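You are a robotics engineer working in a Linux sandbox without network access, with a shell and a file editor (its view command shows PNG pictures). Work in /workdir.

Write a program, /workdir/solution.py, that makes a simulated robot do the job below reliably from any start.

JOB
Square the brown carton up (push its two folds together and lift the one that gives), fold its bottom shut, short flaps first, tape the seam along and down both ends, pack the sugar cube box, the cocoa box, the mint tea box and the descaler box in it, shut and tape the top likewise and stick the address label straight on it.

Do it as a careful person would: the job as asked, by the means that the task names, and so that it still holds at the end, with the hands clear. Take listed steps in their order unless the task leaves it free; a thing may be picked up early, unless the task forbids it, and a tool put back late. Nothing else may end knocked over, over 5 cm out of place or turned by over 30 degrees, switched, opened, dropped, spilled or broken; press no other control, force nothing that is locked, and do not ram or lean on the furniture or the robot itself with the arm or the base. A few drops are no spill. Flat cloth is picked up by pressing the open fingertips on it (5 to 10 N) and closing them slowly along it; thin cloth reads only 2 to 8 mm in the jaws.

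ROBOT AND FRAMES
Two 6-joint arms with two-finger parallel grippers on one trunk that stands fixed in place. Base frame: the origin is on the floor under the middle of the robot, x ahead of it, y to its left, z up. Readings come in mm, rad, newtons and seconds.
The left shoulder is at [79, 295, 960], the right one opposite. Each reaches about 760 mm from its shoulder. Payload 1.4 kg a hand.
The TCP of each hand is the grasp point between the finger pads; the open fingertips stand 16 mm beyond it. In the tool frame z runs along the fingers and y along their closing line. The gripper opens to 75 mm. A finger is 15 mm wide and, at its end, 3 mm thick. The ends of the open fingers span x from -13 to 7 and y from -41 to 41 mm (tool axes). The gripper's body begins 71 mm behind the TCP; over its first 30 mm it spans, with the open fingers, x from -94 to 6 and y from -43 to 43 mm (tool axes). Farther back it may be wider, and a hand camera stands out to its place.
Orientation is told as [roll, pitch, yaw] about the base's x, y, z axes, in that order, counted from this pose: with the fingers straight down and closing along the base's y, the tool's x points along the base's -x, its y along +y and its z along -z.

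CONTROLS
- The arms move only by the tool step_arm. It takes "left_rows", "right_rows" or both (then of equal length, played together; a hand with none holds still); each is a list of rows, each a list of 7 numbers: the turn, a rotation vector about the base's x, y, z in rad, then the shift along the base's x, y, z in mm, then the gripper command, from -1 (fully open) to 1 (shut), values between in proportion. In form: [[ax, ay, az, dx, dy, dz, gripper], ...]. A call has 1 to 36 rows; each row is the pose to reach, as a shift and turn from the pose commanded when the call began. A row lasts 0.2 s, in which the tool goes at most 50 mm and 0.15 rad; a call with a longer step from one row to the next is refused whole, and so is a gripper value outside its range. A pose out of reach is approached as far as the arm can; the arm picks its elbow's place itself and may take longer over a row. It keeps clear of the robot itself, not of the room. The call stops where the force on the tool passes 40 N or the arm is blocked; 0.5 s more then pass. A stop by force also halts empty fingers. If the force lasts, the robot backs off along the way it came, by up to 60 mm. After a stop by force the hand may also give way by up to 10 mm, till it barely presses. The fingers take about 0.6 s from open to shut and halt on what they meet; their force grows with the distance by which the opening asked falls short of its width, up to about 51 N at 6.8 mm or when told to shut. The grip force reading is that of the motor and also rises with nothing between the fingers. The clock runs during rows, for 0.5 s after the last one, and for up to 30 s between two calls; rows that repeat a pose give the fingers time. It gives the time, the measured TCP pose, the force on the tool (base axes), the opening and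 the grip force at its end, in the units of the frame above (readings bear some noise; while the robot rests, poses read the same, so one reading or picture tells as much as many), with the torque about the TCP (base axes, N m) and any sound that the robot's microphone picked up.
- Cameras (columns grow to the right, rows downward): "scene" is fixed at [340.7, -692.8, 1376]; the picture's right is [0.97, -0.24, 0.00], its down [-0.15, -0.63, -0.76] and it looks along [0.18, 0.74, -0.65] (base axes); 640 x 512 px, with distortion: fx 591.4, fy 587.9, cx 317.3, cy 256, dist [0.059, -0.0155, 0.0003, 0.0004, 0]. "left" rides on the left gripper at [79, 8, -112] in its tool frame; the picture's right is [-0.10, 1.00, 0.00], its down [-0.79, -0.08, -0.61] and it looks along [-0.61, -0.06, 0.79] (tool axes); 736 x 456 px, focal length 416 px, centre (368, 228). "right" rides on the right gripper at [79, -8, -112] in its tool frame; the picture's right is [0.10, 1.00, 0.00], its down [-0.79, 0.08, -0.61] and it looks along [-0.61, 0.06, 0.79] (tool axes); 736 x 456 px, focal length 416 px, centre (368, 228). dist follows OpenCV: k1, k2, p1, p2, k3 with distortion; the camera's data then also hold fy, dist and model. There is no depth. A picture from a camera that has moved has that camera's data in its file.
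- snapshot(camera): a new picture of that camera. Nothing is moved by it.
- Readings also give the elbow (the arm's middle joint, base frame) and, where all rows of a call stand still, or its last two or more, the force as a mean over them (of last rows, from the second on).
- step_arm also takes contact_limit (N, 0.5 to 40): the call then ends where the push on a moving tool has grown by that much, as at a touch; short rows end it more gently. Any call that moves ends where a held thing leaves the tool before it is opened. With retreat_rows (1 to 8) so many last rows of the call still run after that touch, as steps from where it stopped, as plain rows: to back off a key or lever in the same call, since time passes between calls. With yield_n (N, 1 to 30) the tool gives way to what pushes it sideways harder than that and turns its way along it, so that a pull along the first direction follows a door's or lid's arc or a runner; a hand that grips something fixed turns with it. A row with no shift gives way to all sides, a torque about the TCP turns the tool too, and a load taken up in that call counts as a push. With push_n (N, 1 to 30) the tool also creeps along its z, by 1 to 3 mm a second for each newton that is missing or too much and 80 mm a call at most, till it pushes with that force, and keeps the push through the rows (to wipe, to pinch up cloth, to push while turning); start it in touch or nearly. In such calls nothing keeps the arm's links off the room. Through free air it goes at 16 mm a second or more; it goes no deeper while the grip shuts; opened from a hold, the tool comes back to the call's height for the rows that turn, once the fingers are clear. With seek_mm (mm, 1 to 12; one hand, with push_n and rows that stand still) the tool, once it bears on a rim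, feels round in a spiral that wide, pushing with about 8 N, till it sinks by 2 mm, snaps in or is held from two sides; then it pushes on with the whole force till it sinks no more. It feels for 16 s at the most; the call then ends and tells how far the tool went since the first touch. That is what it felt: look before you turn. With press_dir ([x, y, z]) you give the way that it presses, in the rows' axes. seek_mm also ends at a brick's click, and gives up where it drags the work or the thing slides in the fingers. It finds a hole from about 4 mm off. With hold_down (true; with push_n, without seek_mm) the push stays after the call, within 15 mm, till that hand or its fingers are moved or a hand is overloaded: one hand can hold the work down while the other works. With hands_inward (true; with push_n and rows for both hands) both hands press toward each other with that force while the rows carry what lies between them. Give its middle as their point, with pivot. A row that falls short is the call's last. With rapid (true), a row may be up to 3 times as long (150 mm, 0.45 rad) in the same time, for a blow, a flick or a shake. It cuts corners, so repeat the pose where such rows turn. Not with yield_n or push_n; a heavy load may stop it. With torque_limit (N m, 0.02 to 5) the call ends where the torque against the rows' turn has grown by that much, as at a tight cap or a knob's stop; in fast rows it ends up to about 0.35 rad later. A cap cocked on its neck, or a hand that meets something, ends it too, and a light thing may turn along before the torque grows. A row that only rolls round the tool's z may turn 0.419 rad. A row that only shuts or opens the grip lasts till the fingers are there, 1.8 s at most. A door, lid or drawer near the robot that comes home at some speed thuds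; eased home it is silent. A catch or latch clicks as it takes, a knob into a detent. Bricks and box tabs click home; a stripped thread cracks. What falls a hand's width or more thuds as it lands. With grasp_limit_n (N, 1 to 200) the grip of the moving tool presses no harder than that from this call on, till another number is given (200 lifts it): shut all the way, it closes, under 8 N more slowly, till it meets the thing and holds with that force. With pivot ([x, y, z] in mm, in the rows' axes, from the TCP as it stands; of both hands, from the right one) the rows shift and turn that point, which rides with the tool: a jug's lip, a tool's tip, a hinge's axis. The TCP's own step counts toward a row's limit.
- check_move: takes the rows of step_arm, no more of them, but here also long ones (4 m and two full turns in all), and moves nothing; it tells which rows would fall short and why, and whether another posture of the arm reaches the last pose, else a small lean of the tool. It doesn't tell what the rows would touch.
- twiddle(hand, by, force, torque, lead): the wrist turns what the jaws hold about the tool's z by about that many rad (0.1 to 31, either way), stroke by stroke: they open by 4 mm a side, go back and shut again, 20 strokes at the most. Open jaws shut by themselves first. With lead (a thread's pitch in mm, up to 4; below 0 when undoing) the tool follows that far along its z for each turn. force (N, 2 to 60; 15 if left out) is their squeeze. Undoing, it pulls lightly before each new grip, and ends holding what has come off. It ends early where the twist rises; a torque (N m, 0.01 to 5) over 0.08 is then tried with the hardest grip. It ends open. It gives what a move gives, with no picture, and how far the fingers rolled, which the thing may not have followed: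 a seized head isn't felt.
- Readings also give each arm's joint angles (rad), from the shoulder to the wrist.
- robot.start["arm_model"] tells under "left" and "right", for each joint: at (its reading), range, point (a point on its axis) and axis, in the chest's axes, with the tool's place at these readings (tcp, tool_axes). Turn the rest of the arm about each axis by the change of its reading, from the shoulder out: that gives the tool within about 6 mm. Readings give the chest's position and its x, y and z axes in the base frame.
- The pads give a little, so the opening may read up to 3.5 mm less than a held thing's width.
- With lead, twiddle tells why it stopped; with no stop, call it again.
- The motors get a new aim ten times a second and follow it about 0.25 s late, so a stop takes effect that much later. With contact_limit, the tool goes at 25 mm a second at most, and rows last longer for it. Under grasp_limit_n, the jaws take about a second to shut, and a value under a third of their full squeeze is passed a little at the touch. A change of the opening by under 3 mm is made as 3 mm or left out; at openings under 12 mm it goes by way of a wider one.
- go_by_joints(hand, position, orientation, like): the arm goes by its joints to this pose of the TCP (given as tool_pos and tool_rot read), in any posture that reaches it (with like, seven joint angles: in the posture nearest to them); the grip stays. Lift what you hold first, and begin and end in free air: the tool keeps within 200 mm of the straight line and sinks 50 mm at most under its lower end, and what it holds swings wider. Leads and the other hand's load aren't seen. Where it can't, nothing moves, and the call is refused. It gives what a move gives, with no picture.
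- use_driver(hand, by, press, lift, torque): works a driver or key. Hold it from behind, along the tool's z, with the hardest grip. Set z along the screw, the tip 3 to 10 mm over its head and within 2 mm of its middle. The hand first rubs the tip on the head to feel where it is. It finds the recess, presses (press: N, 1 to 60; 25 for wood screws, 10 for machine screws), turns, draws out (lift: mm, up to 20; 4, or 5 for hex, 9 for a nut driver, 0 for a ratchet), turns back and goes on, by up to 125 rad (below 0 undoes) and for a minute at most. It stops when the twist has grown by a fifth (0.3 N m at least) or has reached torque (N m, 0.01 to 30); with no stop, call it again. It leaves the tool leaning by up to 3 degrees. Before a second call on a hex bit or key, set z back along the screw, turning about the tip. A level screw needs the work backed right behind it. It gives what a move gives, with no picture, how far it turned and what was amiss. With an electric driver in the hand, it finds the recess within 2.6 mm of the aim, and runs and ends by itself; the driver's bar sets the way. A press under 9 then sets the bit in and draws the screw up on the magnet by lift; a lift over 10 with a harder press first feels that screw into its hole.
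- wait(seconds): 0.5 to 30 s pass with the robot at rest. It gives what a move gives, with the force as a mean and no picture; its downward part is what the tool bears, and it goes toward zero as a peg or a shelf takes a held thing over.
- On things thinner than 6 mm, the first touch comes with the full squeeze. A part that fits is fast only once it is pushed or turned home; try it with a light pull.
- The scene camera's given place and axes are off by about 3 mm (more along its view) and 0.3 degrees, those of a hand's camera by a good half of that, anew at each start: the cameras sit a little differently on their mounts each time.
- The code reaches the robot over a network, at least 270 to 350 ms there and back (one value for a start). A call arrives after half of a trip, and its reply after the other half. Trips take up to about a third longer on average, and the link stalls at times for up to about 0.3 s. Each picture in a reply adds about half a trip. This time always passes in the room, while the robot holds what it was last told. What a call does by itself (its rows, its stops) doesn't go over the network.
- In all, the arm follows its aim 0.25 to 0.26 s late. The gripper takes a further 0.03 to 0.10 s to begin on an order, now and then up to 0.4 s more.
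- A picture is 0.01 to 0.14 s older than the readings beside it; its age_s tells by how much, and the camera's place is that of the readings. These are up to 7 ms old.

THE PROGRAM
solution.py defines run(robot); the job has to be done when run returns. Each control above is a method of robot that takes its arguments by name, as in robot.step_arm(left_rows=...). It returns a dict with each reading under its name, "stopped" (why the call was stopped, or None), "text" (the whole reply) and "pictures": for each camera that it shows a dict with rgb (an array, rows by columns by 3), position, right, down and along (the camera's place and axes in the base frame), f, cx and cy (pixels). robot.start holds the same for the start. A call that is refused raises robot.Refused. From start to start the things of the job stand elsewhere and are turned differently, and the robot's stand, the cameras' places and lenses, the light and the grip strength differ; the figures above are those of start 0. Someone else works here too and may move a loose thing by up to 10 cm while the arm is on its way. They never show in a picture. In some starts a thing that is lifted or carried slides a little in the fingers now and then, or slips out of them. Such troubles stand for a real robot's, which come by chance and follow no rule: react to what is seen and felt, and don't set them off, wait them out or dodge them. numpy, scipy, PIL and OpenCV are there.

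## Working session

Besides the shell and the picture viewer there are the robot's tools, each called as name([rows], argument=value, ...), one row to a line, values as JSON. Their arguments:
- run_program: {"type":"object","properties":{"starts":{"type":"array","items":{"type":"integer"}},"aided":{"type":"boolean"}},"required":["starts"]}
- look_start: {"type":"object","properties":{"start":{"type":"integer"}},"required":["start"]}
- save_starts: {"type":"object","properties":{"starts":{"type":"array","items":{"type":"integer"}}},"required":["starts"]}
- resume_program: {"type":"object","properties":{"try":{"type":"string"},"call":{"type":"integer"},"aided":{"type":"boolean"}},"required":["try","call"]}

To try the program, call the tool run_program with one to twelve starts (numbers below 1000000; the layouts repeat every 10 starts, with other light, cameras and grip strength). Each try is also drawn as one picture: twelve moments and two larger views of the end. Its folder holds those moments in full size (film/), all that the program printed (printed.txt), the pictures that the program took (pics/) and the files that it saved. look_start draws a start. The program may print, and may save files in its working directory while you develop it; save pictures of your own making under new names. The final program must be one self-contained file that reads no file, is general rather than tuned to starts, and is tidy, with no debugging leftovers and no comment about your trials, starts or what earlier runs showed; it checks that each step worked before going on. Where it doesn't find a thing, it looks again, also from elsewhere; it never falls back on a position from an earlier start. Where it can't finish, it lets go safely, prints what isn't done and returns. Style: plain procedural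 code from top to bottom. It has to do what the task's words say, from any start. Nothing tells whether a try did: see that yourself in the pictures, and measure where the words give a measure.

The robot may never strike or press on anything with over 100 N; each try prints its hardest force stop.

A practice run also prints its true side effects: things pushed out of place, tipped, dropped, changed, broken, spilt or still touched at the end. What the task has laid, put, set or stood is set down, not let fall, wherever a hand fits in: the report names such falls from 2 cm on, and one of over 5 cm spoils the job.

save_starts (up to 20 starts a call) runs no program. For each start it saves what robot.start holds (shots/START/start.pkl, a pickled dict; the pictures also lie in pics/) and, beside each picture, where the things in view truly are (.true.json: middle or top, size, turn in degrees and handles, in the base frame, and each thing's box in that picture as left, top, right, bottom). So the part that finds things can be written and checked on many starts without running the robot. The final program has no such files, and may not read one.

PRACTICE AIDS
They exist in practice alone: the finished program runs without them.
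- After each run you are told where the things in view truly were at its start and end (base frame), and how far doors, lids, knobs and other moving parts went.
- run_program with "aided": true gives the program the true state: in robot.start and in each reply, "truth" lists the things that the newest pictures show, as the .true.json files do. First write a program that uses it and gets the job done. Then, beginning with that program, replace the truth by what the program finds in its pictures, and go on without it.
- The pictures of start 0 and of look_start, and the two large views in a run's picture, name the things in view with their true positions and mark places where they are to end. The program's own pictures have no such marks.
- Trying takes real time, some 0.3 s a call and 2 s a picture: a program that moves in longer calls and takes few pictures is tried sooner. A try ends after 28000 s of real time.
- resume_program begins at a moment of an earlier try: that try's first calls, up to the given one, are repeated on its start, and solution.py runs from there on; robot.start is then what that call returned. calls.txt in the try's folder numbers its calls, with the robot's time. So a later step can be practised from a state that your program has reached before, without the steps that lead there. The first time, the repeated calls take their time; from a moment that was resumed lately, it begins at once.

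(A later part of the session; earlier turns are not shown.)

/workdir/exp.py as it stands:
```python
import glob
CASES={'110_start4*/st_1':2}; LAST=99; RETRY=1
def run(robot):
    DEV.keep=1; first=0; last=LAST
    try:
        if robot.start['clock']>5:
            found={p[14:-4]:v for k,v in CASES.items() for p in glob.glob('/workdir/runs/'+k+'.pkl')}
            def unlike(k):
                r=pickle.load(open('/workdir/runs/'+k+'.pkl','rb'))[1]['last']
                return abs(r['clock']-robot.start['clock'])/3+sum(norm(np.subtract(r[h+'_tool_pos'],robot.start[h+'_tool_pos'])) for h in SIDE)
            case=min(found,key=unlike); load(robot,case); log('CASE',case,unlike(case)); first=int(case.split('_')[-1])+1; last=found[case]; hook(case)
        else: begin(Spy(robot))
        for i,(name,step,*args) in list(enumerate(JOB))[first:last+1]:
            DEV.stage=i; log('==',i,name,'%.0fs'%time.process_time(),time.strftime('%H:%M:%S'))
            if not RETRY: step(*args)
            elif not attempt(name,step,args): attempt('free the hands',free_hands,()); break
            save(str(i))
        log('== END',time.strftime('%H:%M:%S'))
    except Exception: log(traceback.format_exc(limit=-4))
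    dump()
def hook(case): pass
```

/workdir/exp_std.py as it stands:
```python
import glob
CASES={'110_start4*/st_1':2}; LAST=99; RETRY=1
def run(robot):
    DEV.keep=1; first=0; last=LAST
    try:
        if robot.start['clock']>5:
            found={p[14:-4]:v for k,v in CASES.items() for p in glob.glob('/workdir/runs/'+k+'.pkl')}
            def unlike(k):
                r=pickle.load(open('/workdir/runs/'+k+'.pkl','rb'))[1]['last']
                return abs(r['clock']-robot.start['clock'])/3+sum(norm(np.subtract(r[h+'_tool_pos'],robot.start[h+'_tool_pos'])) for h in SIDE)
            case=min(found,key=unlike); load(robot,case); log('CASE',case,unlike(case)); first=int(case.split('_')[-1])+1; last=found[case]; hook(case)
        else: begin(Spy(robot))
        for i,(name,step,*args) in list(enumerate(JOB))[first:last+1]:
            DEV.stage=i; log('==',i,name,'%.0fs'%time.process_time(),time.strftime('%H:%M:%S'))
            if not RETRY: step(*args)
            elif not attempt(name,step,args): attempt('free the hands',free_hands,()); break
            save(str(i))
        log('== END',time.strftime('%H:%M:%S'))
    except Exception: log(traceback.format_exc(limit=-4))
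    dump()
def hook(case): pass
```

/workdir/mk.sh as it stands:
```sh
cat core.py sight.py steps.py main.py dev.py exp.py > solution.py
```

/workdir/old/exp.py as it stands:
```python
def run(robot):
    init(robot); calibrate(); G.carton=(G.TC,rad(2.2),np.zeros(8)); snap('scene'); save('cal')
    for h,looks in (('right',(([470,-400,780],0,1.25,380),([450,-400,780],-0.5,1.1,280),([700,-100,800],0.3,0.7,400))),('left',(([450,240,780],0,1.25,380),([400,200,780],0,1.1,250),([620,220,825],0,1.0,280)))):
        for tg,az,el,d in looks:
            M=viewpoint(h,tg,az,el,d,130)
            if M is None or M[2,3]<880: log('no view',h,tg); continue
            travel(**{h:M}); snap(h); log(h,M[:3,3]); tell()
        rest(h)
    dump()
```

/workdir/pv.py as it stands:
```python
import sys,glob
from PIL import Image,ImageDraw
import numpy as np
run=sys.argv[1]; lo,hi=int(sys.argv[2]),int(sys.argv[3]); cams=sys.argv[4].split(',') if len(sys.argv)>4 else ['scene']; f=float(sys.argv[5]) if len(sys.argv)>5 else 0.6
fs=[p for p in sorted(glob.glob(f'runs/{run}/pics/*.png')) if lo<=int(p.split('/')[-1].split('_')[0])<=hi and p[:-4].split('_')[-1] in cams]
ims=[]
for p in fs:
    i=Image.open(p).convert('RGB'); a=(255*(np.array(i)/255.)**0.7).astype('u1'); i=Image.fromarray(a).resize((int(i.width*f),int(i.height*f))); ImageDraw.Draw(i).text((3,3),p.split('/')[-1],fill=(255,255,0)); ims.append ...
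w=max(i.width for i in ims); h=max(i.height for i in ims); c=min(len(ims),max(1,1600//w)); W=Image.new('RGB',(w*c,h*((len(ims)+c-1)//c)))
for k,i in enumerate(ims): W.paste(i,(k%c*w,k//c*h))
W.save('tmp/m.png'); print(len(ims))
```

View /workdir/tmp/m.png

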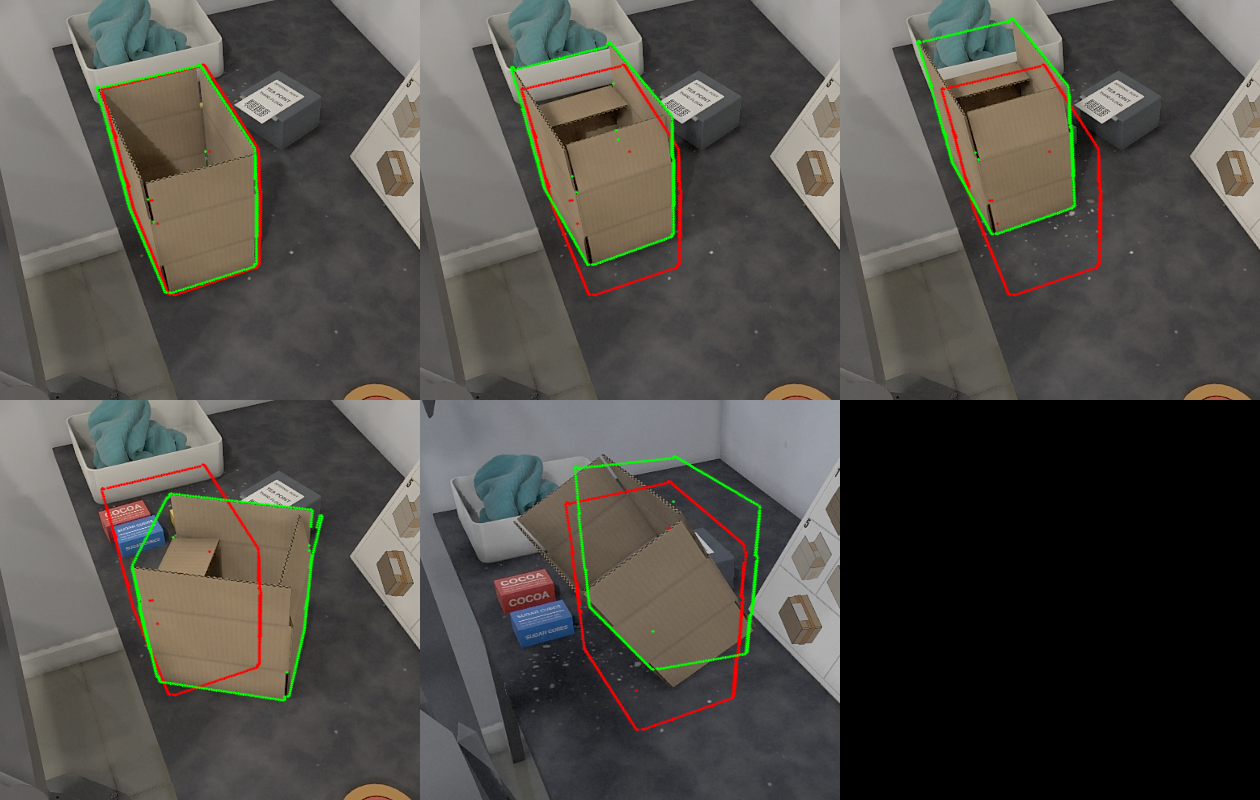

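```bash
cd /workdir; sed -e "s/LAST=99/LAST=5/" exp_std.py > exp.py; sh mk.sh
```

```text
(no output)
```

run_program(starts=[1004,1005,1008], aided=true)

```text
start 1004: the program ran to its end; ended at 534 s after 180 calls; force stops 0; side effects: none; picture: runs/160_start1004/film.png
truly, at the start (base frame, mm): brown carton middle [405.0, -56.0, 752.0], turned -90.0 degrees; sugar cube box middle [310.0, 144.0, 768.0], turned 0.0 degrees; brown carton inside top [360.0, -56.0, 828.0], turned -90.0 degrees; cocoa box middle [310.0, 244.0, 770.0], turned 0.0 degrees; mint tea box middle [435.0, 144.0, 770.0], turned 0.0 degrees; descaler box middle [435.0, 244.0, 765.0], turned 0.0 degrees; address label middle [564.0, 169.0, 825.0], turned -90.0 degrees; brown carton left bottom flap middle [320.0, -26.0, 758.0], turned to 0.0 degrees (shut 90.0, open 0.0); brown carton front bottom flap middle [316.0, -56.0, 752.0], turned to 0.0 degrees (shut 90.0, open 0.0); brown carton left wall middle [405.0, -26.0, 758.0], turned to 2.0 degrees (shut 90.0, open 0.0); brown carton back bottom flap middle [316.0, -206.0, 761.0], turned to 0.0 degrees (shut 90.0, open 0.0); brown carton right bottom flap middle [320.0, -236.0, 754.0], turned to -0.0 degrees (shut 90.0, open 0.0); brown carton back wall middle [405.0, -206.0, 761.0], turned to 178.0 degrees (shut 90.0, open 0.0); brown carton left top flap middle [490.0, -26.0, 758.0], turned to 0.0 degrees (shut 90.0, open 0.0); brown carton front top flap middle [494.0, -56.0, 752.0], turned to 0.0 degrees (shut 90.0, open 0.0); brown carton right wall middle [405.0, -236.0, 754.0], turned to 2.0 degrees (shut 90.0, open 0.0)
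truly, at the end (base frame, mm): brown carton middle [341.0, -6.0, 876.0], turned -89.0 degrees; sugar cube box middle [310.0, 144.0, 768.0], turned 0.0 degrees; brown carton inside top [418.0, -5.0, 921.0], turned -89.0 degrees; cocoa box middle [310.0, 244.0, 770.0], turned 0.0 degrees; mint tea box middle [440.0, 166.0, 770.0], turned -14.0 degrees; address label middle [566.0, 176.0, 825.0], turned -93.0 degrees; teal t-shirt middle [388.0, 492.0, 799.0], its own corners (two of the hem, then the upper outer ends) [[395.0, 400.0, 758.0], [370.0, 503.0, 757.0], [511.0, 412.0, 767.0], [328.0, 425.0, 756.0]], the middle of its top edge [419.0, 601.0, 759.0], 12% lying open; kit crate middle [410.0, 501.0, 792.0], turned 0.0 degrees; red tape gun middle [429.0, -431.0, 779.0], turned 0.0 degrees
truly, parts that move: brown carton left bottom flap turns from 90 (shut) to 0 (open) degrees: 0 at the start, 0 to 161.7 on the way, 98.6 at the end; brown carton front bottom flap turns from 90 (shut) to 0 (open) degrees: 0 at the start, 0 to 0.8 on the way, 0.7 at the end; brown carton left wall turns from 90 (shut) to 0 (open) degrees: 2 at the start, 2 to 135 on the way, 88 at the end; brown carton back bottom flap turns from 90 (shut) to 0 (open) degrees: 0 at the start, 0 to 0.2 on the way, 0.1 at the end; brown carton right bottom flap turns from 90 (shut) to 0 (open) degrees: -0 at the start, -0 to 164.7 on the way, 100.5 at the end; brown carton back wall turns from 90 (shut) to 0 (open) degrees: 178 at the start, 45 to 178 on the way, 92 at the end; brown carton left top flap turns from 90 (shut) to 0 (open) degrees: 0 at the start, 0 to 22.8 on the way, 8.4 at the end; brown carton front top flap turns from 90 (shut) to 0 (open) degrees: 0 at the start, 0 to 1 on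 the way, 0.8 at the end
Could not turn the bottom up: the carton has not turned over.

start 1005: the program ran to its end; ended at 425 s after 147 calls; force stops 0; side effects: none; picture: runs/160_start1005/film.png
truly, at the start (base frame, mm): brown carton middle [508.0, -119.0, 752.0], turned -74.0 degrees; sugar cube box middle [424.0, 153.0, 768.0], turned 20.0 degrees; brown carton inside top [465.0, -131.0, 828.0], turned -74.0 degrees; cocoa box middle [412.0, 259.0, 770.0], turned -13.0 degrees; mint tea box middle [537.0, 156.0, 770.0], turned -15.0 degrees; descaler box middle [534.0, 264.0, 765.0], turned -2.0 degrees; address label middle [668.0, 182.0, 825.0], turned -69.0 degrees; brown carton left bottom flap middle [418.0, -113.0, 758.0], turned to 0.0 degrees (shut 90.0, open 0.0); brown carton front bottom flap middle [423.0, -143.0, 752.0], turned to 0.0 degrees (shut 90.0, open 0.0); brown carton left wall middle [500.0, -90.0, 758.0], turned to 2.0 degrees (shut 90.0, open 0.0); brown carton back bottom flap middle [464.0, -287.0, 761.0], turned to 0.0 degrees (shut 90.0, open 0.0); brown carton right bottom flap middle [477.0, -315.0, 754.0], turned to -0.0 degrees (shut 90.0, open 0.0); brown carton back wall middle [550.0, -263.0, 761.0], turned to 178.0 degrees (shut 90.0, open 0.0); brown carton left top flap middle [582.0, -66.0, 758.0], turned to 0.0 degrees (shut 90.0, open 0.0); brown carton front top flap middle [594.0, -94.0, 752.0], turned to 0.0 degrees (shut 90.0, open 0.0); teal t-shirt middle [488.0, 492.0, 799.0], its own corners (two of the hem, then the upper outer ends) [[495.0, 400.0, 758.0], [470.0, 503.0, 757.0], [611.0, 412.0, 767.0], [428.0, 425.0, 756.0]], the middle of its top edge [519.0, 601.0, 759.0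], 12% lying open
truly, at the end (base frame, mm): brown carton middle [386.0, 7.0, 876.0], turned -79.0 degrees; brown carton inside top [461.0, 22.0, 921.0], turned -79.0 degrees; cocoa box middle [412.0, 259.0, 770.0], turned -13.0 degrees; mint tea box middle [537.0, 156.0, 770.0], turned -15.0 degrees; address label middle [668.0, 182.0, 825.0], turned -69.0 degrees; teal t-shirt middle [488.0, 492.0, 799.0], its own corners (two of the hem, then the upper outer ends) [[495.0, 400.0, 758.0], [470.0, 503.0, 757.0], [611.0, 412.0, 767.0], [428.0, 425.0, 756.0]], the middle of its top edge [519.0, 601.0, 759.0], 12% lying open; kit crate middle [510.0, 501.0, 792.0], turned 0.0 degrees; red tape gun middle [507.0, -464.0, 779.0], turned 2.0 degrees
truly, parts that move: brown carton left bottom flap turns from 90 (shut) to 0 (open) degrees: 0 at the start, 0 to 70.2 on the way, 40.2 at the end; brown carton front bottom flap turns from 90 (shut) to 0 (open) degrees: 0 at the start, -31 to 0.1 on the way, -15.8 at the end; brown carton left wall turns from 90 (shut) to 0 (open) degrees: 2 at the start, 2 to 135 on the way, 79.3 at the end; brown carton back bottom flap turns from 90 (shut) to 0 (open) degrees: 0 at the start, -6.2 to 0 on the way, -1.4 at the end; brown carton right bottom flap turns from 90 (shut) to 0 (open) degrees: -0 at the start, -0 to 32.8 on the way, 16.9 at the end; brown carton back wall turns from 90 (shut) to 0 (open) degrees: 178 at the start, 45 to 178 on the way, 100.7 at the end; brown carton left top flap turns from 90 (shut) to 0 (open) degrees: 0 at the start, 0 to 5.2 on the way, 1.3 at the end; brown carton front top flap turns from 90 (shut) to 0 (open) degrees: 0 at the start, -10.9 to 1.5 on the way, 0.6 at the end

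start 1008: the program ran to its end; ended at 486 s after 159 calls; force stops 0; side effects: none; picture: runs/160_start1008/film.png
truly, at the start (base frame, mm): brown carton middle [417.0, -5.0, 752.0], turned -76.0 degrees; sugar cube box middle [326.0, 263.0, 768.0], turned -11.0 degrees; brown carton inside top [374.0, -16.0, 828.0], turned -76.0 degrees; cocoa box middle [288.0, 351.0, 770.0], turned 13.0 degrees; mint tea box middle [460.0, 238.0, 770.0], turned 13.0 degrees; descaler box middle [415.0, 369.0, 765.0], turned -14.0 degrees; address label middle [554.0, 250.0, 825.0], turned -87.0 degrees; brown carton left bottom flap middle [327.0, 3.0, 758.0], turned to 0.0 degrees (shut 90.0, open 0.0); brown carton front bottom flap middle [331.0, -27.0, 752.0], turned to 0.0 degrees (shut 90.0, open 0.0); brown carton left wall middle [410.0, 24.0, 758.0], turned to 2.0 degrees (shut 90.0, open 0.0); brown carton back bottom flap middle [368.0, -172.0, 761.0], turned to 0.0 degrees (shut 90.0, open 0.0); brown carton left top flap middle [492.0, 45.0, 758.0], turned to 0.0 degrees (shut 90.0, open 0.0); brown carton right bottom flap middle [379.0, -200.0, 754.0], turned to -0.0 degrees (shut 90.0, open 0.0); brown carton back wall middle [454.0, -150.0, 761.0], turned to 178.0 degrees (shut 90.0, open 0.0); brown carton front top flap middle [503.0, 17.0, 752.0], turned to 0.0 degrees (shut 90.0, open 0.0); brown carton right wall middle [461.0, -180.0, 754.0], turned to 2.0 degrees (shut 90.0, open 0.0)
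truly, at the end (base frame, mm): brown carton middle [322.0, -19.0, 876.0], turned -89.0 degrees; sugar cube box middle [326.0, 263.0, 768.0], turned -11.0 degrees; brown carton inside top [398.0, -18.0, 921.0], turned -89.0 degrees; cocoa box middle [288.0, 351.0, 770.0], turned 13.0 degrees; mint tea box middle [460.0, 238.0, 770.0], turned 13.0 degrees; descaler box middle [415.0, 369.0, 765.0], turned -14.0 degrees; address label middle [554.0, 250.0, 825.0], turned -87.0 degrees; teal t-shirt middle [388.0, 592.0, 799.0], its own corners (two of the hem, then the upper outer ends) [[395.0, 500.0, 758.0], [370.0, 603.0, 757.0], [512.0, 512.0, 767.0], [328.0, 525.0, 756.0]], the middle of its top edge [419.0, 701.0, 759.0], 12% lying open; kit crate middle [410.0, 601.0, 792.0], turned 0.0 degrees
truly, parts that move: brown carton left bottom flap turns from 90 (shut) to 0 (open) degrees: 0 at the start, 0 to 164.6 on the way, 100.5 at the end; brown carton front bottom flap turns from 90 (shut) to 0 (open) degrees: 0 at the start, -0.1 to 0.1 on the way, 0 at the end; brown carton left wall turns from 90 (shut) to 0 (open) degrees: 2 at the start, 2 to 135 on the way, 88.2 at the end; brown carton back bottom flap turns from 90 (shut) to 0 (open) degrees: 0 at the start, 0 to 0 on the way, 0 at the end; brown carton left top flap turns from 90 (shut) to 0 (open) degrees: 0 at the start, 0 to 0 on the way, 0 at the end; brown carton right bottom flap turns from 90 (shut) to 0 (open) degrees: -0 at the start, -0 to 165 on the way, 100.7 at the end; brown carton back wall turns from 90 (shut) to 0 (open) degrees: 178 at the start, 45 to 178 on the way, 91.8 at the end; brown carton front top flap turns from 90 (shut) to 0 (open) degrees: 0 at the start, 0 to 0.9 on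 the way, 0.7 at the end
```

```bash
cd /workdir; for s in 1004 1005; do echo "##### $s"; grep -E "errors|adjust" -A0 runs/160_start$s/dbg.txt | tail -2 | cut -c1-420; awk '/^== 3 /,0' runs/160_start$s/dbg.txt | grep -v fold_lean | cut -c1-230 | head -75; done
```

```text
##### 1004
--
  errors {'left': array([  0.4,   2.6,   0.9,   0.1,  -2.4, -11.3,   3. ,   1.2,  -1.1,   1.3,  -2.5,  -0.1,  -0.2,   2.9,  -5.7,  -0.7,  -0.2,   0. ]), 'right': array([-1.6,  1.9,  2.1, -0.8,  1.7,  3.4, -2.6,  4.1, -0.9, -0.3, -2.1, -0.5, -1.2, -2.2, -0.9, -0.2, -0. ,  0.2]), 'scene': array([ 0.8,  1.9, -2.6, -0.2, -0.4, -0.3])}
== 3 square the carton 22s 17:19:30
  best of rated 1.00 @3 overbend.<locals>.<lambda>
  route left 1 24 lack 0 
#86 t=188 L [ 320.9 -159.5  816.8] e=[ 1.1 -0.9  1.3] F=[-0.7  0.9  1.8] w=0.0; 
#87 t=192 R [ 513.4 -365.7  874.2] e=[-0.9  2.4  1.1] F=[-5.   0.8 -0.3] w=0.0; 
  carton ['scene'] [-0.3 -0.1] [0.1 0. ] seen 0.34 agree 0.98 doubt 0.5 cover 37129
  SEE carton [ 500. -172.  785.] 100 sk 25 [0 0 0 0 0 0 0 0] err [-0.2 -2.1 -1.6] -0.1 true sk 26 [0 0 0 0 0 0 0 0] tilt 0
#89 t=195 L [ 348.7 -150.2  772.8] e=[-0.7  3.5 -1.8] F=[-2.5  6.4  2.3] w=0.0; R [ 514.7 -366.9  815.5] e=[0.5 1.2 2.4] F=[0.2 0.1 3.1] w=0.0; 
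#90 t=196 L [ 350.2 -155.3  775.2] e=[ 0.9 -1.8  0.7] F=[-2.5  4.6  1.3] w=0.0; 
#91 t=198 L [ 350.3 -155.4  775. ] e=[ 0.9 -1.9  0.5] F=[-0.6  0.8  0.6] w=0.0; 
#92 t=199 L [ 350.3 -154.9  775.2] e=[ 1.  -1.3  0.6] F=[-0.1  1.2  0.4] w=0.0; 
#93 t=201 L [ 371.5 -151.7  766.4] e=[-0.4 -2.   2.9] F=[-1.7  5.6  2.1] w=0.0; 
#94 t=203 L [ 368.5 -151.8  758.6] e=[ 20.1 -26.2  49.8] F=[-0.1  0.3 10. ] w=0.0; 
#95 t=208 R [ 490.6 -237.9  896.4] e=[ 1.  -9.  -1.9] F=[ 7.2 -1.7  1. ] w=0.0; 
#96 t=212 R [ 470.  -121.1  861.2] e=[  4.4 -14.6  17.2] F=[ 5.6 -2.6 11.3] w=0.0; 
#97 t=233 
#98 t=239 R [ 501.5 -290.8  951.1] e=[ 0.8 -0.7  1.4] F=[-11.6   0.7  -3.8] w=0.0; 
#99 t=243 L [ 320.3 -158.5  809.8] e=[ 0.4  0.4 -5.8] F=[-0.4  3.9 -1.3] w=0.0; 
  route left 1 144 lack 6 (carton gap 17 at 0.8)
#100 t=254 L [ 240.7  527.3 1011.4] e=[0.9 3.4 5.6] F=[2.5 2.3 0.3] w=0.0; 
#101 t=258 R [ 101.1 -577.4 1002.6] e=[-0.7 -0.4 -0.3] F=[ 0.7 -4.1  1. ] w=0.0; 
  carton ['scene'] [-0. -0.] [0. 0.] seen 1.00 agree 0.53 doubt 0.3 cover 67046
  carton ['scene'] [ 24.7 124.8] [39.5  1.8] seen 1.00 agree 0.24 doubt 1.3 cover 47246
  carton ['scene'] [-0. -0.] [-0.  0.] seen 1.00 agree 0.55 doubt 0.3 cover 67061
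  carton ['scene'] [ 27.5 131.9] [39.7 -0.8] seen 1.00 agree 0.26 doubt 1.3 cover 46413
#104 t=265 L [ 328.2   44.5 1056.6] e=[ 0.4 -2.1  0.3] F=[-0.7  2.2 -1.9] w=75.0; 
  carton ['scene', 'left'] [-0.  0.] [0. 0.] seen 0.85 agree 0.46 doubt 0.3 cover 73798
  carton ['scene', 'left'] [-8.5 48.1] [ 0.  38.6] seen 0.79 agree 0.20 doubt 0.6 cover 62363
#106 t=269 L [ 248.9  -16.4 1086.8] e=[ 1.7 -0.7  0.1] F=[-1.2  5.5 -5.4] w=75.0; 
  carton ['scene', 'left'] [ 0.3 -0.8] [-0.   3.3] seen 0.84 agree 0.85 doubt 0.2 cover 71497
  carton ['scene', 'left'] [-51.5  59.8] [35.9 24. ] seen 0.67 agree 0.17 doubt 0.7 cover 49195
  SEE carton [ 488. -102.  828.] 100 sk 93 [0 0 0 0 0 0 0 0] err [ 0.6 -2.  -0.7] -0.3 true sk 92 [0 0 0 0 0 0 0 0] tilt 0
SAVED 3 call 107
== 4 turn the bottom up 33s 17:20:20
  best of rated 0.36 @17 tumble.<locals>.holdable
  shove [ 488.4 -102.2] [ 470. -120.] [99.8 90. ]
  best of rated 0.77 @3 shove_postures.<locals>.<lambda>
  best of rated 0.75 @17 shove_postures.<locals>.on_the_way
  best of rated 1.00 @1 shove_postures.<locals>.<lambda>
  best of rated 1.00 @17 shove_postures.<locals>.on_the_way
  route left 1 24 lack 0 
#108 t=278 L [456.1  43.4 835.5] e=[ 3.  -1.1 -0. ] F=[ 0.7 -0.5  2.3] w=0.0; 
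  route right 1 6 lack 1 
#109 t=285 R [ 500.2 -248.4  846.9] e=[-1.1  1.7  1.4] F=[-0.2 -1.2  3.4] w=0.0; 
  carton ['scene'] [-0.3  0.2] [-0.2 -0. ] seen 0.34 agree 0.99 doubt 0.6 cover 15487
  SEE carton [ 488. -102.  828.] 100 sk 93 [0 0 0 0 0 0 0 0] err [ 0.3 -1.9 -0.7] -0.5 true sk 92 [0 0 0 0 0 0 0 0] tilt 0
#111 t=287 L [457.7  26.1 835.2] e=[ 1.8 -1.7 -0.3] F=[-3.2  3.2  2. ] w=0.0; R [ 496.9 -232.5  843.6] e=[-1.5  0.8 -2. ] F=[ 2.9 -0.1 -2.1] w=0.0; 
#112 t=288 L [458.5  26.9 836.1] e=[ 2.6 -0.9  0.7] F=[ 1.6 -0.5 -1.8] w=0.0; R [ 497.2 -232.6  844.5] e=[-1.2  0.8 -1.1] F=[ 2.4 -1.3 -1.8] w=0.0; 
#113 t=290 L [456.   28.6 834. ] e=[ 0.   0.7 -1.5] F=[ 2.3 -2.4 -1.3] w=0.0; R [ 498.9 -233.6  845.4] e=[ 0.7 -0.4 -0. ] F=[ 3.3 -0.1 -2.7] w=0.0; 
#114 t=291 L [455.3  27.8 834.1] e=[-0.7 -0.2 -1.4] F=[ 1.2 -1.9 -1.9] w=0.0; 
#115 t=294 L [456.6  13.9 842.9] e=[  3.2  29.9 -20.4] F=[-2.3  5.7  0.6] w=0.0; R [ 492.9 -221.   845.6] e=[ 17.8 -29.2  -1.4] F=[ 0.9 -5.3  0.3] w=0.0; 
#116 t=297 L [456.7  -1.3 840.6] e=[  7.8  27.3 -17.2] F=[-3.8  6.8  0.2] w=0.0; R [ 458.3 -241.4  845.4] e=[ 14.9 -25.4  -4.9] F=[ 2.7 -5.2 -2. ] w=0.0; 
#117 t=300 L [456.7  29.4 833.1] e=[-3.5 -1.4 -2.4] F=[ 5.3 -3.4 -3.7] w=0.0; R [ 462.3 -272.7  848.3] e=[ 2.6 -2.5  2.8] F=[-2.7  2.5  1.2] w=0.0; 
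  route left 1 3 lack 0 
#118 t=306 L [ 242.1  522.6 1005.4] e=[ 2.4 -1.5 -0.5] F=[1.8 2.6 0.1] w=0.0; 
  route right 1 5 lack 0 
#119 t=312 R [ 101.7 -577.8 1003. ] e=[-0.1 -1.   0.2] F=[-0.1  3.  -0.9] w=0.0; 
  carton ['scene'] [-0.1 -1.8] [ 0.2 -1.6] seen 0.96 agree 0.99 doubt 0.2 cover 73096
  SEE carton [ 470. -124.  828.] 90 sk 92 [0 0 0 0 0 0 0 0]
  best of rated -0.00 @12 tumble.<locals>.ratings
  route left 1 35 lack 4 
#121 t=323 L [446.8  21.4 876. ] e=[-0.5 -0.2  1.8] F=[-2.7  2.2  3.2] w=36.0; 
#122 t=328 R [ 447.6 -270.4  875.3] e=[-0.7 -1.   1. ] F=[-0.2 -0.8  1.8] w=36.0; 
  carton ['scene'] [-0.1 -1. ] [ 0.  -0.1] seen 0.20 agree 0.98 doubt 0.6 cover 6408
  SEE carton [ 470. -125.  828.] 90 sk 92 [0 0 0 0 0 0 0 0] err [-0.3 -3.2 -0.6] -0.4 true sk 90 [0 0 0 0 0 0 0 0] tilt 0
#124 t=330 L [446.8   8.7 875.7] e=[-0.6 -1.   1.6] F=[-2.6  2.1  2.2] w=36.0; R [ 448.1 -258.5  872.6] e=[-0.2 -1.1 -1.6] F=[ 3.5 -2.2 -3.6] w=36.0; 
#125 t=331 L [447.5   9.  873.4] e=[ 0.2 -0.5 -0.9] F=[1.1 1.5 2.5] w=36.0; R [ 447.8 -257.5  874.2] e=[-0.5 -0.1 -0. ] F=[-0.3  0.7 -3. ] w=36.0; 
#126 t=332 L [447.5   2.9 873.5] e=[ 0.2  1.4 -0.7] F=[-0.9  1.9  3.2] w=36.0; R [ 449.9 -250.5  876.5] e=[ 1.7 -1.2  2.3] F=[ 2.1 -1.  -0.1] w=36.0; 
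#127 t=334 L [444.6  -0.1 874.9] e=[15.6 17.4 -3.5] F=[ 0.4  8.9 -1.9] w=36.0; R [ 446.4 -246.   877.7] e=[  8.2 -16.1   3.4] F=[-0.8 -6.9  1.9] w=36.0; 
  clamp 211.03089882865055
#128 t=342 L [477.1 132.3 949.1] e=[  6.7 -13.5  29.9] F=[-6.4  1.5  1.1] w=36.0; R [ 482.6 -113.6  946.6] e=[ 14.1 -48.3  26.3] F=[-6.  -5.2  1.5] w=36.0; 
#129 t=345 L [478.5 153.1 932.6] e=[ 6.3  7.2 13.8] F=[-5.  -0.7  3.3] w=35.8; R [484.5 -92.6 944.1] e=[ 14.4 -26.9  24.9] F=[-4.2 -8.8  5.4] w=35.8; 
#130 t=347 L [478.7 156.5 907.4] e=[ 6.7 10.6 14.7] F=[-3.7  3.6  5. ] w=35.8; R [484.8 -89.9 924.9] e=[ 14.4 -24.1  32. ] F=[-2.8 -7.8  6.2] w=35.8; 
#131 t=349 L [480.6 164.7 893.4] e=[ 0.2 -0.4 -0.3] F=[-6.  -4.4  2.6] w=36.0; R [483.9 -92.2 905.7] e=[ 3.6 -6.7 12.8] F=[ 2.4 -3.4  0.1] w=36.0; 
#132 t=351 L [479.1 178.6 916.1] e=[-1.4 -0.5 -3.7] F=[ 1.8 -0.5 -2.3] w=36.0; R [483.  -99.9 920. ] e=[ 2.6 -0.6  0.6] F=[-0.2 -0.3 -2.3] w=36.0; 
##### 1005
--
  errors {'left': array([-0.7,  3.8,  7.2, -9.1, -1.3, 10. ,  1.4, -4.7, -2. ,  1.8, -5.9,  0.3,  0.6,  1.7, -7.5, -2. , -0.8, -0.9]), 'right': array([ 0.5, -0.1,  2.9, -2. ,  2.9, -9.4,  4.1,  3.6, -1.8,  0.2, -1.3,  0.2, -0. ,  1. ,  0.8, -0.2, -0.2, -0.3]), 'scene': array([-0.6, -0.2, -0.5,  0.2,  0.6, -0.3])}
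== 3 square the carton 21s 17:19:50
  best of rated 1.00 @4 overbend.<locals>.<lambda>
  route left 1 25 lack 0 
#100 t=230 L [ 311.4 -126.4  814.6] e=[-1.3  0.9 -0.9] F=[-0.4  0.1  1.2] w=0.0; 
#101 t=233 R [ 445.3 -373.6  885.8] e=[ 0.3  0.5 -0.3] F=[-5.   1.  -0.7] w=0.0; 
  carton ['scene'] [ 0.7 -0.2] [-0. -0.] seen 0.13 agree 1.00 doubt 0.8 cover 4465
  SEE carton [ 484. -185.  792.] 84 sk 31 [0 0 0 0 0 0 0 0] err [ 3.6 -1.7 -0.2] 0.0 true sk 31 [0 0 0 0 0 0 0 0] tilt 0
#103 t=236 L [ 343.5 -129.3  775.6] e=[0.9 1.1 1.1] F=[-3.1  3.5  2.6] w=0.0; R [ 446.3 -374.9  824.5] e=[ 1.3 -0.8 -1.6] F=[-1.   0.8  2.6] w=0.0; 
#104 t=237 L [ 343.5 -131.5  775.6] e=[ 0.9 -1.1  1. ] F=[-1.3  3.6  1.7] w=0.0; 
#105 t=238 L [ 343.4 -131.2  775.2] e=[ 0.8 -0.9  0.7] F=[-0.3  0.6  0.6] w=0.0; 
#106 t=240 L [ 364.1 -134.1  762.5] e=[-1.4 -1.5 -1.1] F=[-2.3  4.4  1.8] w=0.0; 
#107 t=242 L [ 360.2 -131.6  752.9] e=[ 20.7 -33.6  45. ] F=[-1.   1.8 10.7] w=0.0; 
#108 t=247 R [ 459.4 -241.7  899.2] e=[-0.5 -7.8 -0.6] F=[-8.8 -2.6 -1.7] w=0.0; 
#109 t=251 R [ 470.4 -132.1  861.3] e=[  2.  -14.8  16. ] F=[-7.5 -6.7  6.4] w=0.0; 
#110 t=272 
#111 t=278 R [ 452.  -302.7  944.1] e=[-0.3 -0.5 -5.7] F=[-1.2  0.4 -4.2] w=0.0; 
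#112 t=282 L [ 312.1 -126.5  808.1] e=[-0.7  1.  -7.6] F=[ 2.4 -5.9 -3.7] w=0.0; 
  route left 2 134 lack 0 
#113 t=293 L [242.6 521.1 999. ] e=[ 0.8  0.5 -0.7] F=[-0.3 -2.3 -0.4] w=0.0; 
#114 t=296 R [ 173.3 -440.5  998.9] e=[ 1.3 -1.6  0.4] F=[ 2.5 -3.   3.4] w=0.0; 
  carton ['scene'] [0. 0.] [0. 0.] seen 1.00 agree 0.66 doubt 0.3 cover 69230
  carton ['scene'] [ 8.8 76.7] [-1.   2.9] seen 1.00 agree 0.47 doubt 3.1 cover 52503
  SEE carton [ 490. -121.  828.] 84 sk 90 [0 0 0 0 0 0 0 0] err [ 2.6 -5.6 -0.3] -0.4 true sk 92 [0 0 0 0 0 0 0 0] tilt 0
SAVED 3 call 115
== 4 turn the bottom up 28s 17:20:29
  best of rated 0.71 @14 tumble.<locals>.ratings
  route left 1 29 lack 5 
#116 t=307 L [483.5  24.4 872.3] e=[ 1.2 -1.2 -1.9] F=[-2.3  1.6  2. ] w=35.9; 
#117 t=311 R [ 454.2 -263.6  873.9] e=[ 0.9  0.2 -0.4] F=[-3.1 -1.7  4.6] w=35.9; 
  carton ['scene'] [0.6 5.5] [0.3 0.4] seen 0.64 agree 0.82 doubt 0.4 cover 55143
  SEE carton [ 491. -115.  828.] 85 sk 90 [0 0 0 0 0 0 0 0] err [ 3.   0.4 -0.5] 0.2 true sk 92 [0 0 0 0 0 0 0 1] tilt 0
#119 t=313 L [483.4  12.6 874.3] e=[ 2.3 -1.1  0.2] F=[ 1.1  0.3 -1.1] w=35.9; R [ 456.  -250.5  872.7] e=[ 1.4  1.3 -1.6] F=[ 0.8 -1.9  1.6] w=35.9; 
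#120 t=315 L [480.4  13.7 869. ] e=[-0.6  0.1 -5.5] F=[ 2.9 -0.7 -2.9] w=35.9; R [ 455.  -252.9  871.2] e=[ 0.5 -1.  -3.2] F=[ 3.4  0.2 -2.4] w=35.9; 
#121 t=316 L [480.3  13.6 871.2] e=[-0.7 -0.1 -3.1] F=[ 1.9 -0.1 -3.2] w=35.9; R [ 452.7 -250.7  872.9] e=[-1.9  1.3 -1.5] F=[ 1.5 -0.3 -2. ] w=35.9; 
#122 t=317 L [480.5  13.5 872.5] e=[-0.6 -0.2 -1.7] F=[ 1.6  0.4 -2.6] w=35.9; R [ 454.6 -252.1  875.8] e=[ 0.  -0.2  1.7] F=[-1.4 -0.3  0. ] w=35.9; 
#123 t=319 L [479.3   7.2 873. ] e=[-1.   1.5 -1.2] F=[-1.9  1.2  0. ] w=35.9; R [ 455.6 -244.3  877.9] e=[ 0.1 -0.3  3.9] F=[-0.3 -2.5  2.2] w=35.9; 
#124 t=321 L [474.3   1.9 874.4] e=[14.9 18.2 -2.1] F=[ 1.4  7.7 -2.7] w=35.9; R [ 451.3 -238.6  875.4] e=[  6.  -14.    1.3] F=[ 0.5 -8.1  0.6] w=35.9; 
  clamp 206.69945712714858
#125 t=329 L [481.5  81.9 949.9] e=[12.1 -3.9 30.6] F=[-6.4  4.2  0. ] w=35.9; R [ 481.7 -159.1  950.8] e=[ 12.3 -33.5  31.5] F=[-7.1 -3.1  0.5] w=35.9; 
#126 t=331 L [478.2  98.7 929.1] e=[ 7.3 13.   9.8] F=[-1.3  3.8  0.8] w=35.9; R [ 484.  -141.9  935.4] e=[ 12.9 -16.   16.9] F=[-2.7 -4.   2.3] w=35.9; 
#127 t=334 L [475.7  99.4 902.3] e=[ 4.7 13.5  9.3] F=[-1.2  3.9  1.6] w=35.9; R [ 483.9 -141.3  907.2] e=[ 12.8 -15.2  15.1] F=[-1.5 -3.3  2.6] w=36.3; 
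#128 t=335 L [478.  103.9 898.1] e=[-2.5 -1.4  4.7] F=[ 4.1  1.8 -1. ] w=35.9; R [ 483.  -144.7  901. ] e=[2.9 0.7 7.8] F=[-1.7  1.2  1.9] w=35.9; 
#129 t=338 L [479.7 118.9 923.1] e=[-0.7 -0.4  3.5] F=[ 4.2  3.  -3.7] w=35.9; R [ 482.6 -159.1  920.8] e=[2.3 0.  1.1] F=[ 1.4 -0.8 -1.1] w=35.9; 
#130 t=343 L [ 241.7  519.4 1001.6] e=[ 0.1 -1.   2. ] F=[2.4 1.5 1.3] w=35.9; 
#131 t=348 R [ 177.  -441.8 1002.2] e=[ 5.3 -2.9  3.9] F=[1.9 0.1 1.3] w=35.9; 
  carton ['scene'] [7.9 3.2] [ 2.3 -2.8 -1.4  1.9  2.8 -2. ] seen 1.00 agree 0.93 doubt 0.5 cover 60115
  carton ['scene'] [  3.2 100.1] [ 8.1 39.6] seen 1.00 agree 0.38 doubt 0.5 cover 40335
  SEE carton [443. -20. 877.] 92 sk 87 [-1 -2  2  3  0  0  0  0] err [ 3.3 -2.   1. ] -0.0 true sk 87 [-1  0  2  3  0  0  0  0] tilt 0
SAVED 4 call 132
== 5 fold the short bottom flaps 32s 17:20:54
  best of rated 1.00 @9 fold_postures.<locals>.ratings
  best of rated 1.00 @9 fold_postures.<locals>.ratings
  best of rated 1.00 @9 fold_postures.<locals>.ratings
  best of rated 1.00 @9 fold_postures.<locals>.ratings
  best of rated 1.00 @9 fold_postures.<locals>.ratings
  postures left [array([1.3, 1.1]), array([1.3, 1.1]), array([1.3, 0.9]), array([1.3, 0.8]), array([1.3, 0.2])]
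  best of rated 1.00 @9 fold_postures.<locals>.ratings
  best of rated 1.00 @9 fold_postures.<locals>.ratings
  best of rated 1.00 @9 fold_postures.<locals>.ratings
  best of rated 1.00 @9 fold_postures.<locals>.ratings
  best of rated 1.00 @9 fold_postures.<locals>.ratings
  postures right [array([1.3, 1.1]), array([1.3, 1.1]), array([1.3, 0.9]), array([1.3, 0.8]), array([1.3, 0.2])]
#133 t=355 L [ 431.5  144.1 1024.6] e=[-0.7  1.1  2. ] F=[-0.1  1.3  1.1] w=0.0; 
#134 t=360 R [ 447.5 -186.9 1023.7] e=[2.  0.7 2.7] F=[-1.6 -0.7 -0.1] w=0.0; 
  carton ['scene'] [ 1.6 -0.6] [-0.3 -0.   0.   0.  -1.4  0. ] seen 0.18 agree 0.91 doubt 0.9 cover 6100
  SEE carton [445. -21. 877.] 92 sk 87 [-1 -2  2  1  0  0  0  0] err [ 4.9 -3.   0.7] -0.5 true sk 87 [0 0 0 0 2 0 0 1] tilt 0
#136 t=362 L [ 431.7  142.8 1020.3] e=[-0.6 -0.2 -2.4] F=[-3.5  0.2 -1. ] w=0.0; R [ 445.4 -186.8 1021.1] e=[-0.3  0.9  0.1] F=[-0.3 -0.2  0.2] w=0.0; 
#137 t=364 L [ 433.5  142.6 1023.4] e=[ 1.2 -0.4  0.8] F=[-3.5  0.2 -1.5] w=0.0; 
#138 t=365 L [ 433.4  142.5 1023.9] e=[ 1.2 -0.5  1.2] F=[1.4 1.7 0.9] w=0.0; 
#139 t=368 L [431.9 108.  988.5] e=[-1.8 -0.   1.1] F=[-4.1  1.1 -0.8] w=0.0; R [ 445.1 -149.8  988.8] e=[ 1.1 -0.8  1.5] F=[ 3.5 -1.1 -0.5] w=0.0; 
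#140 t=371 L [438.7  58.2 975.4] e=[12.2  9.5 22.5] F=[-6.5  7.7  4.4] w=0.0; R [ 440.1 -113.7  953. ] e=[  7.5 -25.4  -2.5] F=[-2.2 -6.9  1. ] w=0.0; 
#141 t=376 L [460.3  45.6 951.8] e=[ 35.3 -45.8  73.6] F=[-3.3 -0.9 17.6] w=0.0; R [ 453.8 -113.5  929.6] e=[18.5 15.5 49.2] F=[-6.9 -4.  13.8] w=0.0; 
#142 t=407 
  short [array([26.2, 56.7, 56.5]), array([  9.5, -86.3,  37.4])]
#143 t=411 L [445.   56.3 958.7] e=[ 8.7 10.7  4. ] F=[ 0.5  1.8 -0.8] w=0.0; R [ 438.4 -103.9  941. ] e=[ -4.2 -17.5 -14.2] F=[-0.8 -1.8 -3.5] w=0.0; 
```

```bash
cd /workdir; tail -8 runs/160_start1005/dbg.txt | cut -c1-250; for d in runs/155_start105 runs/154_start95 runs/153_start85; do awk '/^== 5 /,/^== 6 /' $d/dbg.txt | grep -E "^#|short|SEE" | cut -c1-200 | tail -12 | head -9; echo; done; python3 pv.py 160_start1005 155 200 scene 1.2; ls runs/160_start1005/film
```

```text
#143 t=411 L [445.   56.3 958.7] e=[ 8.7 10.7  4. ] F=[ 0.5  1.8 -0.8] w=0.0; R [ 438.4 -103.9  941. ] e=[ -4.2 -17.5 -14.2] F=[-0.8 -1.8 -3.5] w=0.0; 
#144 t=413 L [ 435.4   65.5 1024.5] e=[-0.8 -0.5  0.1] F=[-1.1  0.1 -2.2] w=0.0; R [ 442.7 -106.8 1022.1] e=[-0.6  0.3 -2.3] F=[-4.8  0.4 -3.4] w=0.0; 
#145 t=418 L [ 242.5  518.9 1000.8] e=[ 0.8 -1.5  1.2] F=[2.5 2.6 1. ] w=0.0; 
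#146 t=424 R [ 173.2 -439.8 1001.7] e=[ 1.5 -0.7  3.3] F=[ 0.9 -1.   2.1] w=0.0; 
  carton ['scene'] [21.2 34.1] [  8.5  -7.3  -0.4  -2.  -38.1 -22.6] seen 1.00 agree 0.66 doubt 0.6 cover 55780
  SEE carton [465.   4. 877.] 101 sk 80 [-2 72  0 56  0  0  0  0]
SAVED 5 call 147
== END 17:21:29
#140 t=378 R [ 440.4 -186.4 1022.7] e=[3.8 0.5 0.2] F=[ 4.2 -3.3  1.8] w=0.0; 
#141 t=380 L [ 424.7  141.  1023.3] e=[0.3 0.7 0.7] F=[ 0.2 -0.5  1.8] w=0.0; R [ 437.3 -186.7 1022.1] e=[ 0.7  0.2 -0.6] F=[ 1.7 -1.4  0.3] w=0.0; 
#142 t=382 L [427.2 105.9 987.6] e=[1.6 0.6 0.2] F=[1.1 1.3 0.2] w=0.0; R [ 436.6 -153.2  988.6] e=[ 1.4 -1.3  1.2] F=[ 7.4 -2.2  2.3] w=0.0; 
#143 t=386 L [427.4  52.9 965.5] e=[ 8.6  6.6 12.4] F=[0.6 4.4 5.1] w=0.0; R [434.7 -99.4 969.2] e=[10.6 -7.4 14.6] F=[-6.5 -4.9  2.5] w=0.0; 
#144 t=391 L [426.7  66.  890.3] e=[  6.9 -21.   10.6] F=[-3.1 -0.   1.3] w=0.0; R [ 435.3 -111.7  892.3] e=[ 7.5 19.5 11.4] F=[-2.8  0.6  0.8] w=0.0; 
#145 t=422 
  short [array([-3.6, 83.8, -3.1]), array([ -0.3, -81.9,  -0.3])]
#146 t=425 L [427.2  44.4 952.1] e=[-1.7  1.1 -2.4] F=[-2.4  0.1 -3. ] w=0.0; R [433.5 -89.2 953.4] e=[-0.4  0.6 -1.1] F=[-0.7  1.1 -1.9] w=0.0; 
#147 t=427 L [ 427.    63.8 1021.6] e=[-1.2  0.5 -3. ] F=[-3.1 -0.1 -3.1] w=0.0; R [ 434.7 -109.2 1024.8] e=[0.1 0.6 0.4] F=[-2.2  0.  -1.6] w=0.0; 

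#147 t=404 L [ 432.8  138.7 1022. ] e=[ 0.6 -0.6 -0.7] F=[-1.2 -0.6 -2.2] w=0.0; R [ 436.9 -193.  1022.3] e=[0.3 1.5 2.8] F=[-0.6 -1.2  1.4] w=0.0; 
#148 t=405 R [ 437.  -194.5 1019.4] e=[ 0.5  0.1 -0.1] F=[ 1.  -0.2  1.2] w=0.0; 
#149 t=408 L [431.5 104.6 986.6] e=[-1.1  0.4 -0.8] F=[-3.5  1.3 -1.3] w=0.0; R [ 435.  -154.6  984.9] e=[-0.8 -2.  -2.7] F=[ 3.9 -2.  -0.5] w=0.0; 
#150 t=412 L [433.4  51.3 967.2] e=[ 9.5  6.2 14.3] F=[-3.1  5.6  2.4] w=0.0; R [ 435.7 -102.2  965.1] e=[ 9.3 -9.2 10.4] F=[-0.2 -4.1  4.3] w=0.0; 
#151 t=417 L [431.2  65.7 888.2] e=[  5.1 -20.4   8.7] F=[-4.2  1.1  0.4] w=0.0; R [ 432.6 -115.6  887.2] e=[ 3.3 16.9  6.3] F=[-5.4 -0.2  1.3] w=0.0; 
#152 t=448 
  short [array([-5. , 84.7, -5.4]), array([ -5.5, -85.6,  -5.1])]
#153 t=451 L [430.9  40.4 949.4] e=[-3.6 -1.8 -5.1] F=[-0.4 -0.7 -2.7] w=0.0; R [432.8 -91.5 949. ] e=[-3.4 -0.5 -5.5] F=[-4.4  1.  -3.4] w=0.0; 
#154 t=454 L [ 431.4   60.6 1020.3] e=[-2.8 -1.6 -4.2] F=[-1.  -0.2 -2.1] w=0.0; R [ 436.  -112.2 1021.1] e=[-0.4 -1.1 -3.4] F=[-7.4 -1.5 -4.9] w=0.0; 

#142 t=384 L [ 420.3  143.8 1024.9] e=[ 2.  -0.5  2.2] F=[1.7 0.6 0.8] w=0.0; R [ 440.3 -181.3 1021.3] e=[ 0.4  1.1 -1.4] F=[-1.1  1.  -1.6] w=0.0; 
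#143 t=386 L [ 419.5  144.1 1024.3] e=[ 1.2 -0.2  1.7] F=[ 3.5 -0.1  1.3] w=0.0; R [ 439.2 -182.2 1022.1] e=[-0.8  0.3 -0.6] F=[ 0.4 -0.1 -1.6] w=0.0; 
#144 t=389 L [422.4 110.4 989.7] e=[1.9 1.1 2.3] F=[-2.3  1.3  0.2] w=0.0; R [ 437.7 -148.9  988.7] e=[ 0.1 -1.4  1.3] F=[ 4.  -1.8  0.9] w=0.0; 
#145 t=392 L [427.3  57.1 969.1] e=[12.1  6.7 16.1] F=[-3.4  5.5  3.3] w=0.0; R [434.9 -95.9 969.7] e=[10.1 -8.3 15.2] F=[-4.1 -5.4  2. ] w=0.0; 
#146 t=397 L [424.1  70.3 889.5] e=[  9.1 -20.7  10. ] F=[-3.1 -0.4  1. ] w=0.0; R [ 435.1 -109.9  892. ] e=[ 5.  17.  11.1] F=[-7.1 -1.7  0.2] w=0.0; 
#147 t=428 
  short [array([-1.7, 84.9, -4.4]), array([ -2. , -85.8,  -0.8])]
#148 t=432 L [426.8  48.7 953.6] e=[ 1.1  1.3 -0.9] F=[ 4.1 -2.7 -1.3] w=0.0; R [434.3 -86.6 953.9] e=[-0.2 -1.1 -0.5] F=[-0.4  0.8 -3. ] w=0.0; 
#149 t=434 L [ 425.3   67.7 1024.7] e=[1.1 0.3 0.4] F=[ 1.7 -2.1 -1.3] w=0.0; R [ 434.8 -106.1 1027.6] e=[-0.9 -0.5  3.2] F=[-7.5 -0.9 -4.4] w=0.0; 

3
00_0s.png
01_13s.png
02_52s.png
03_77s.png
04_102s.png
05_112s.png
06_157s.png
07_187s.png
08_233s.png
09_293s.png
10_361s.png
11_425s.png
```

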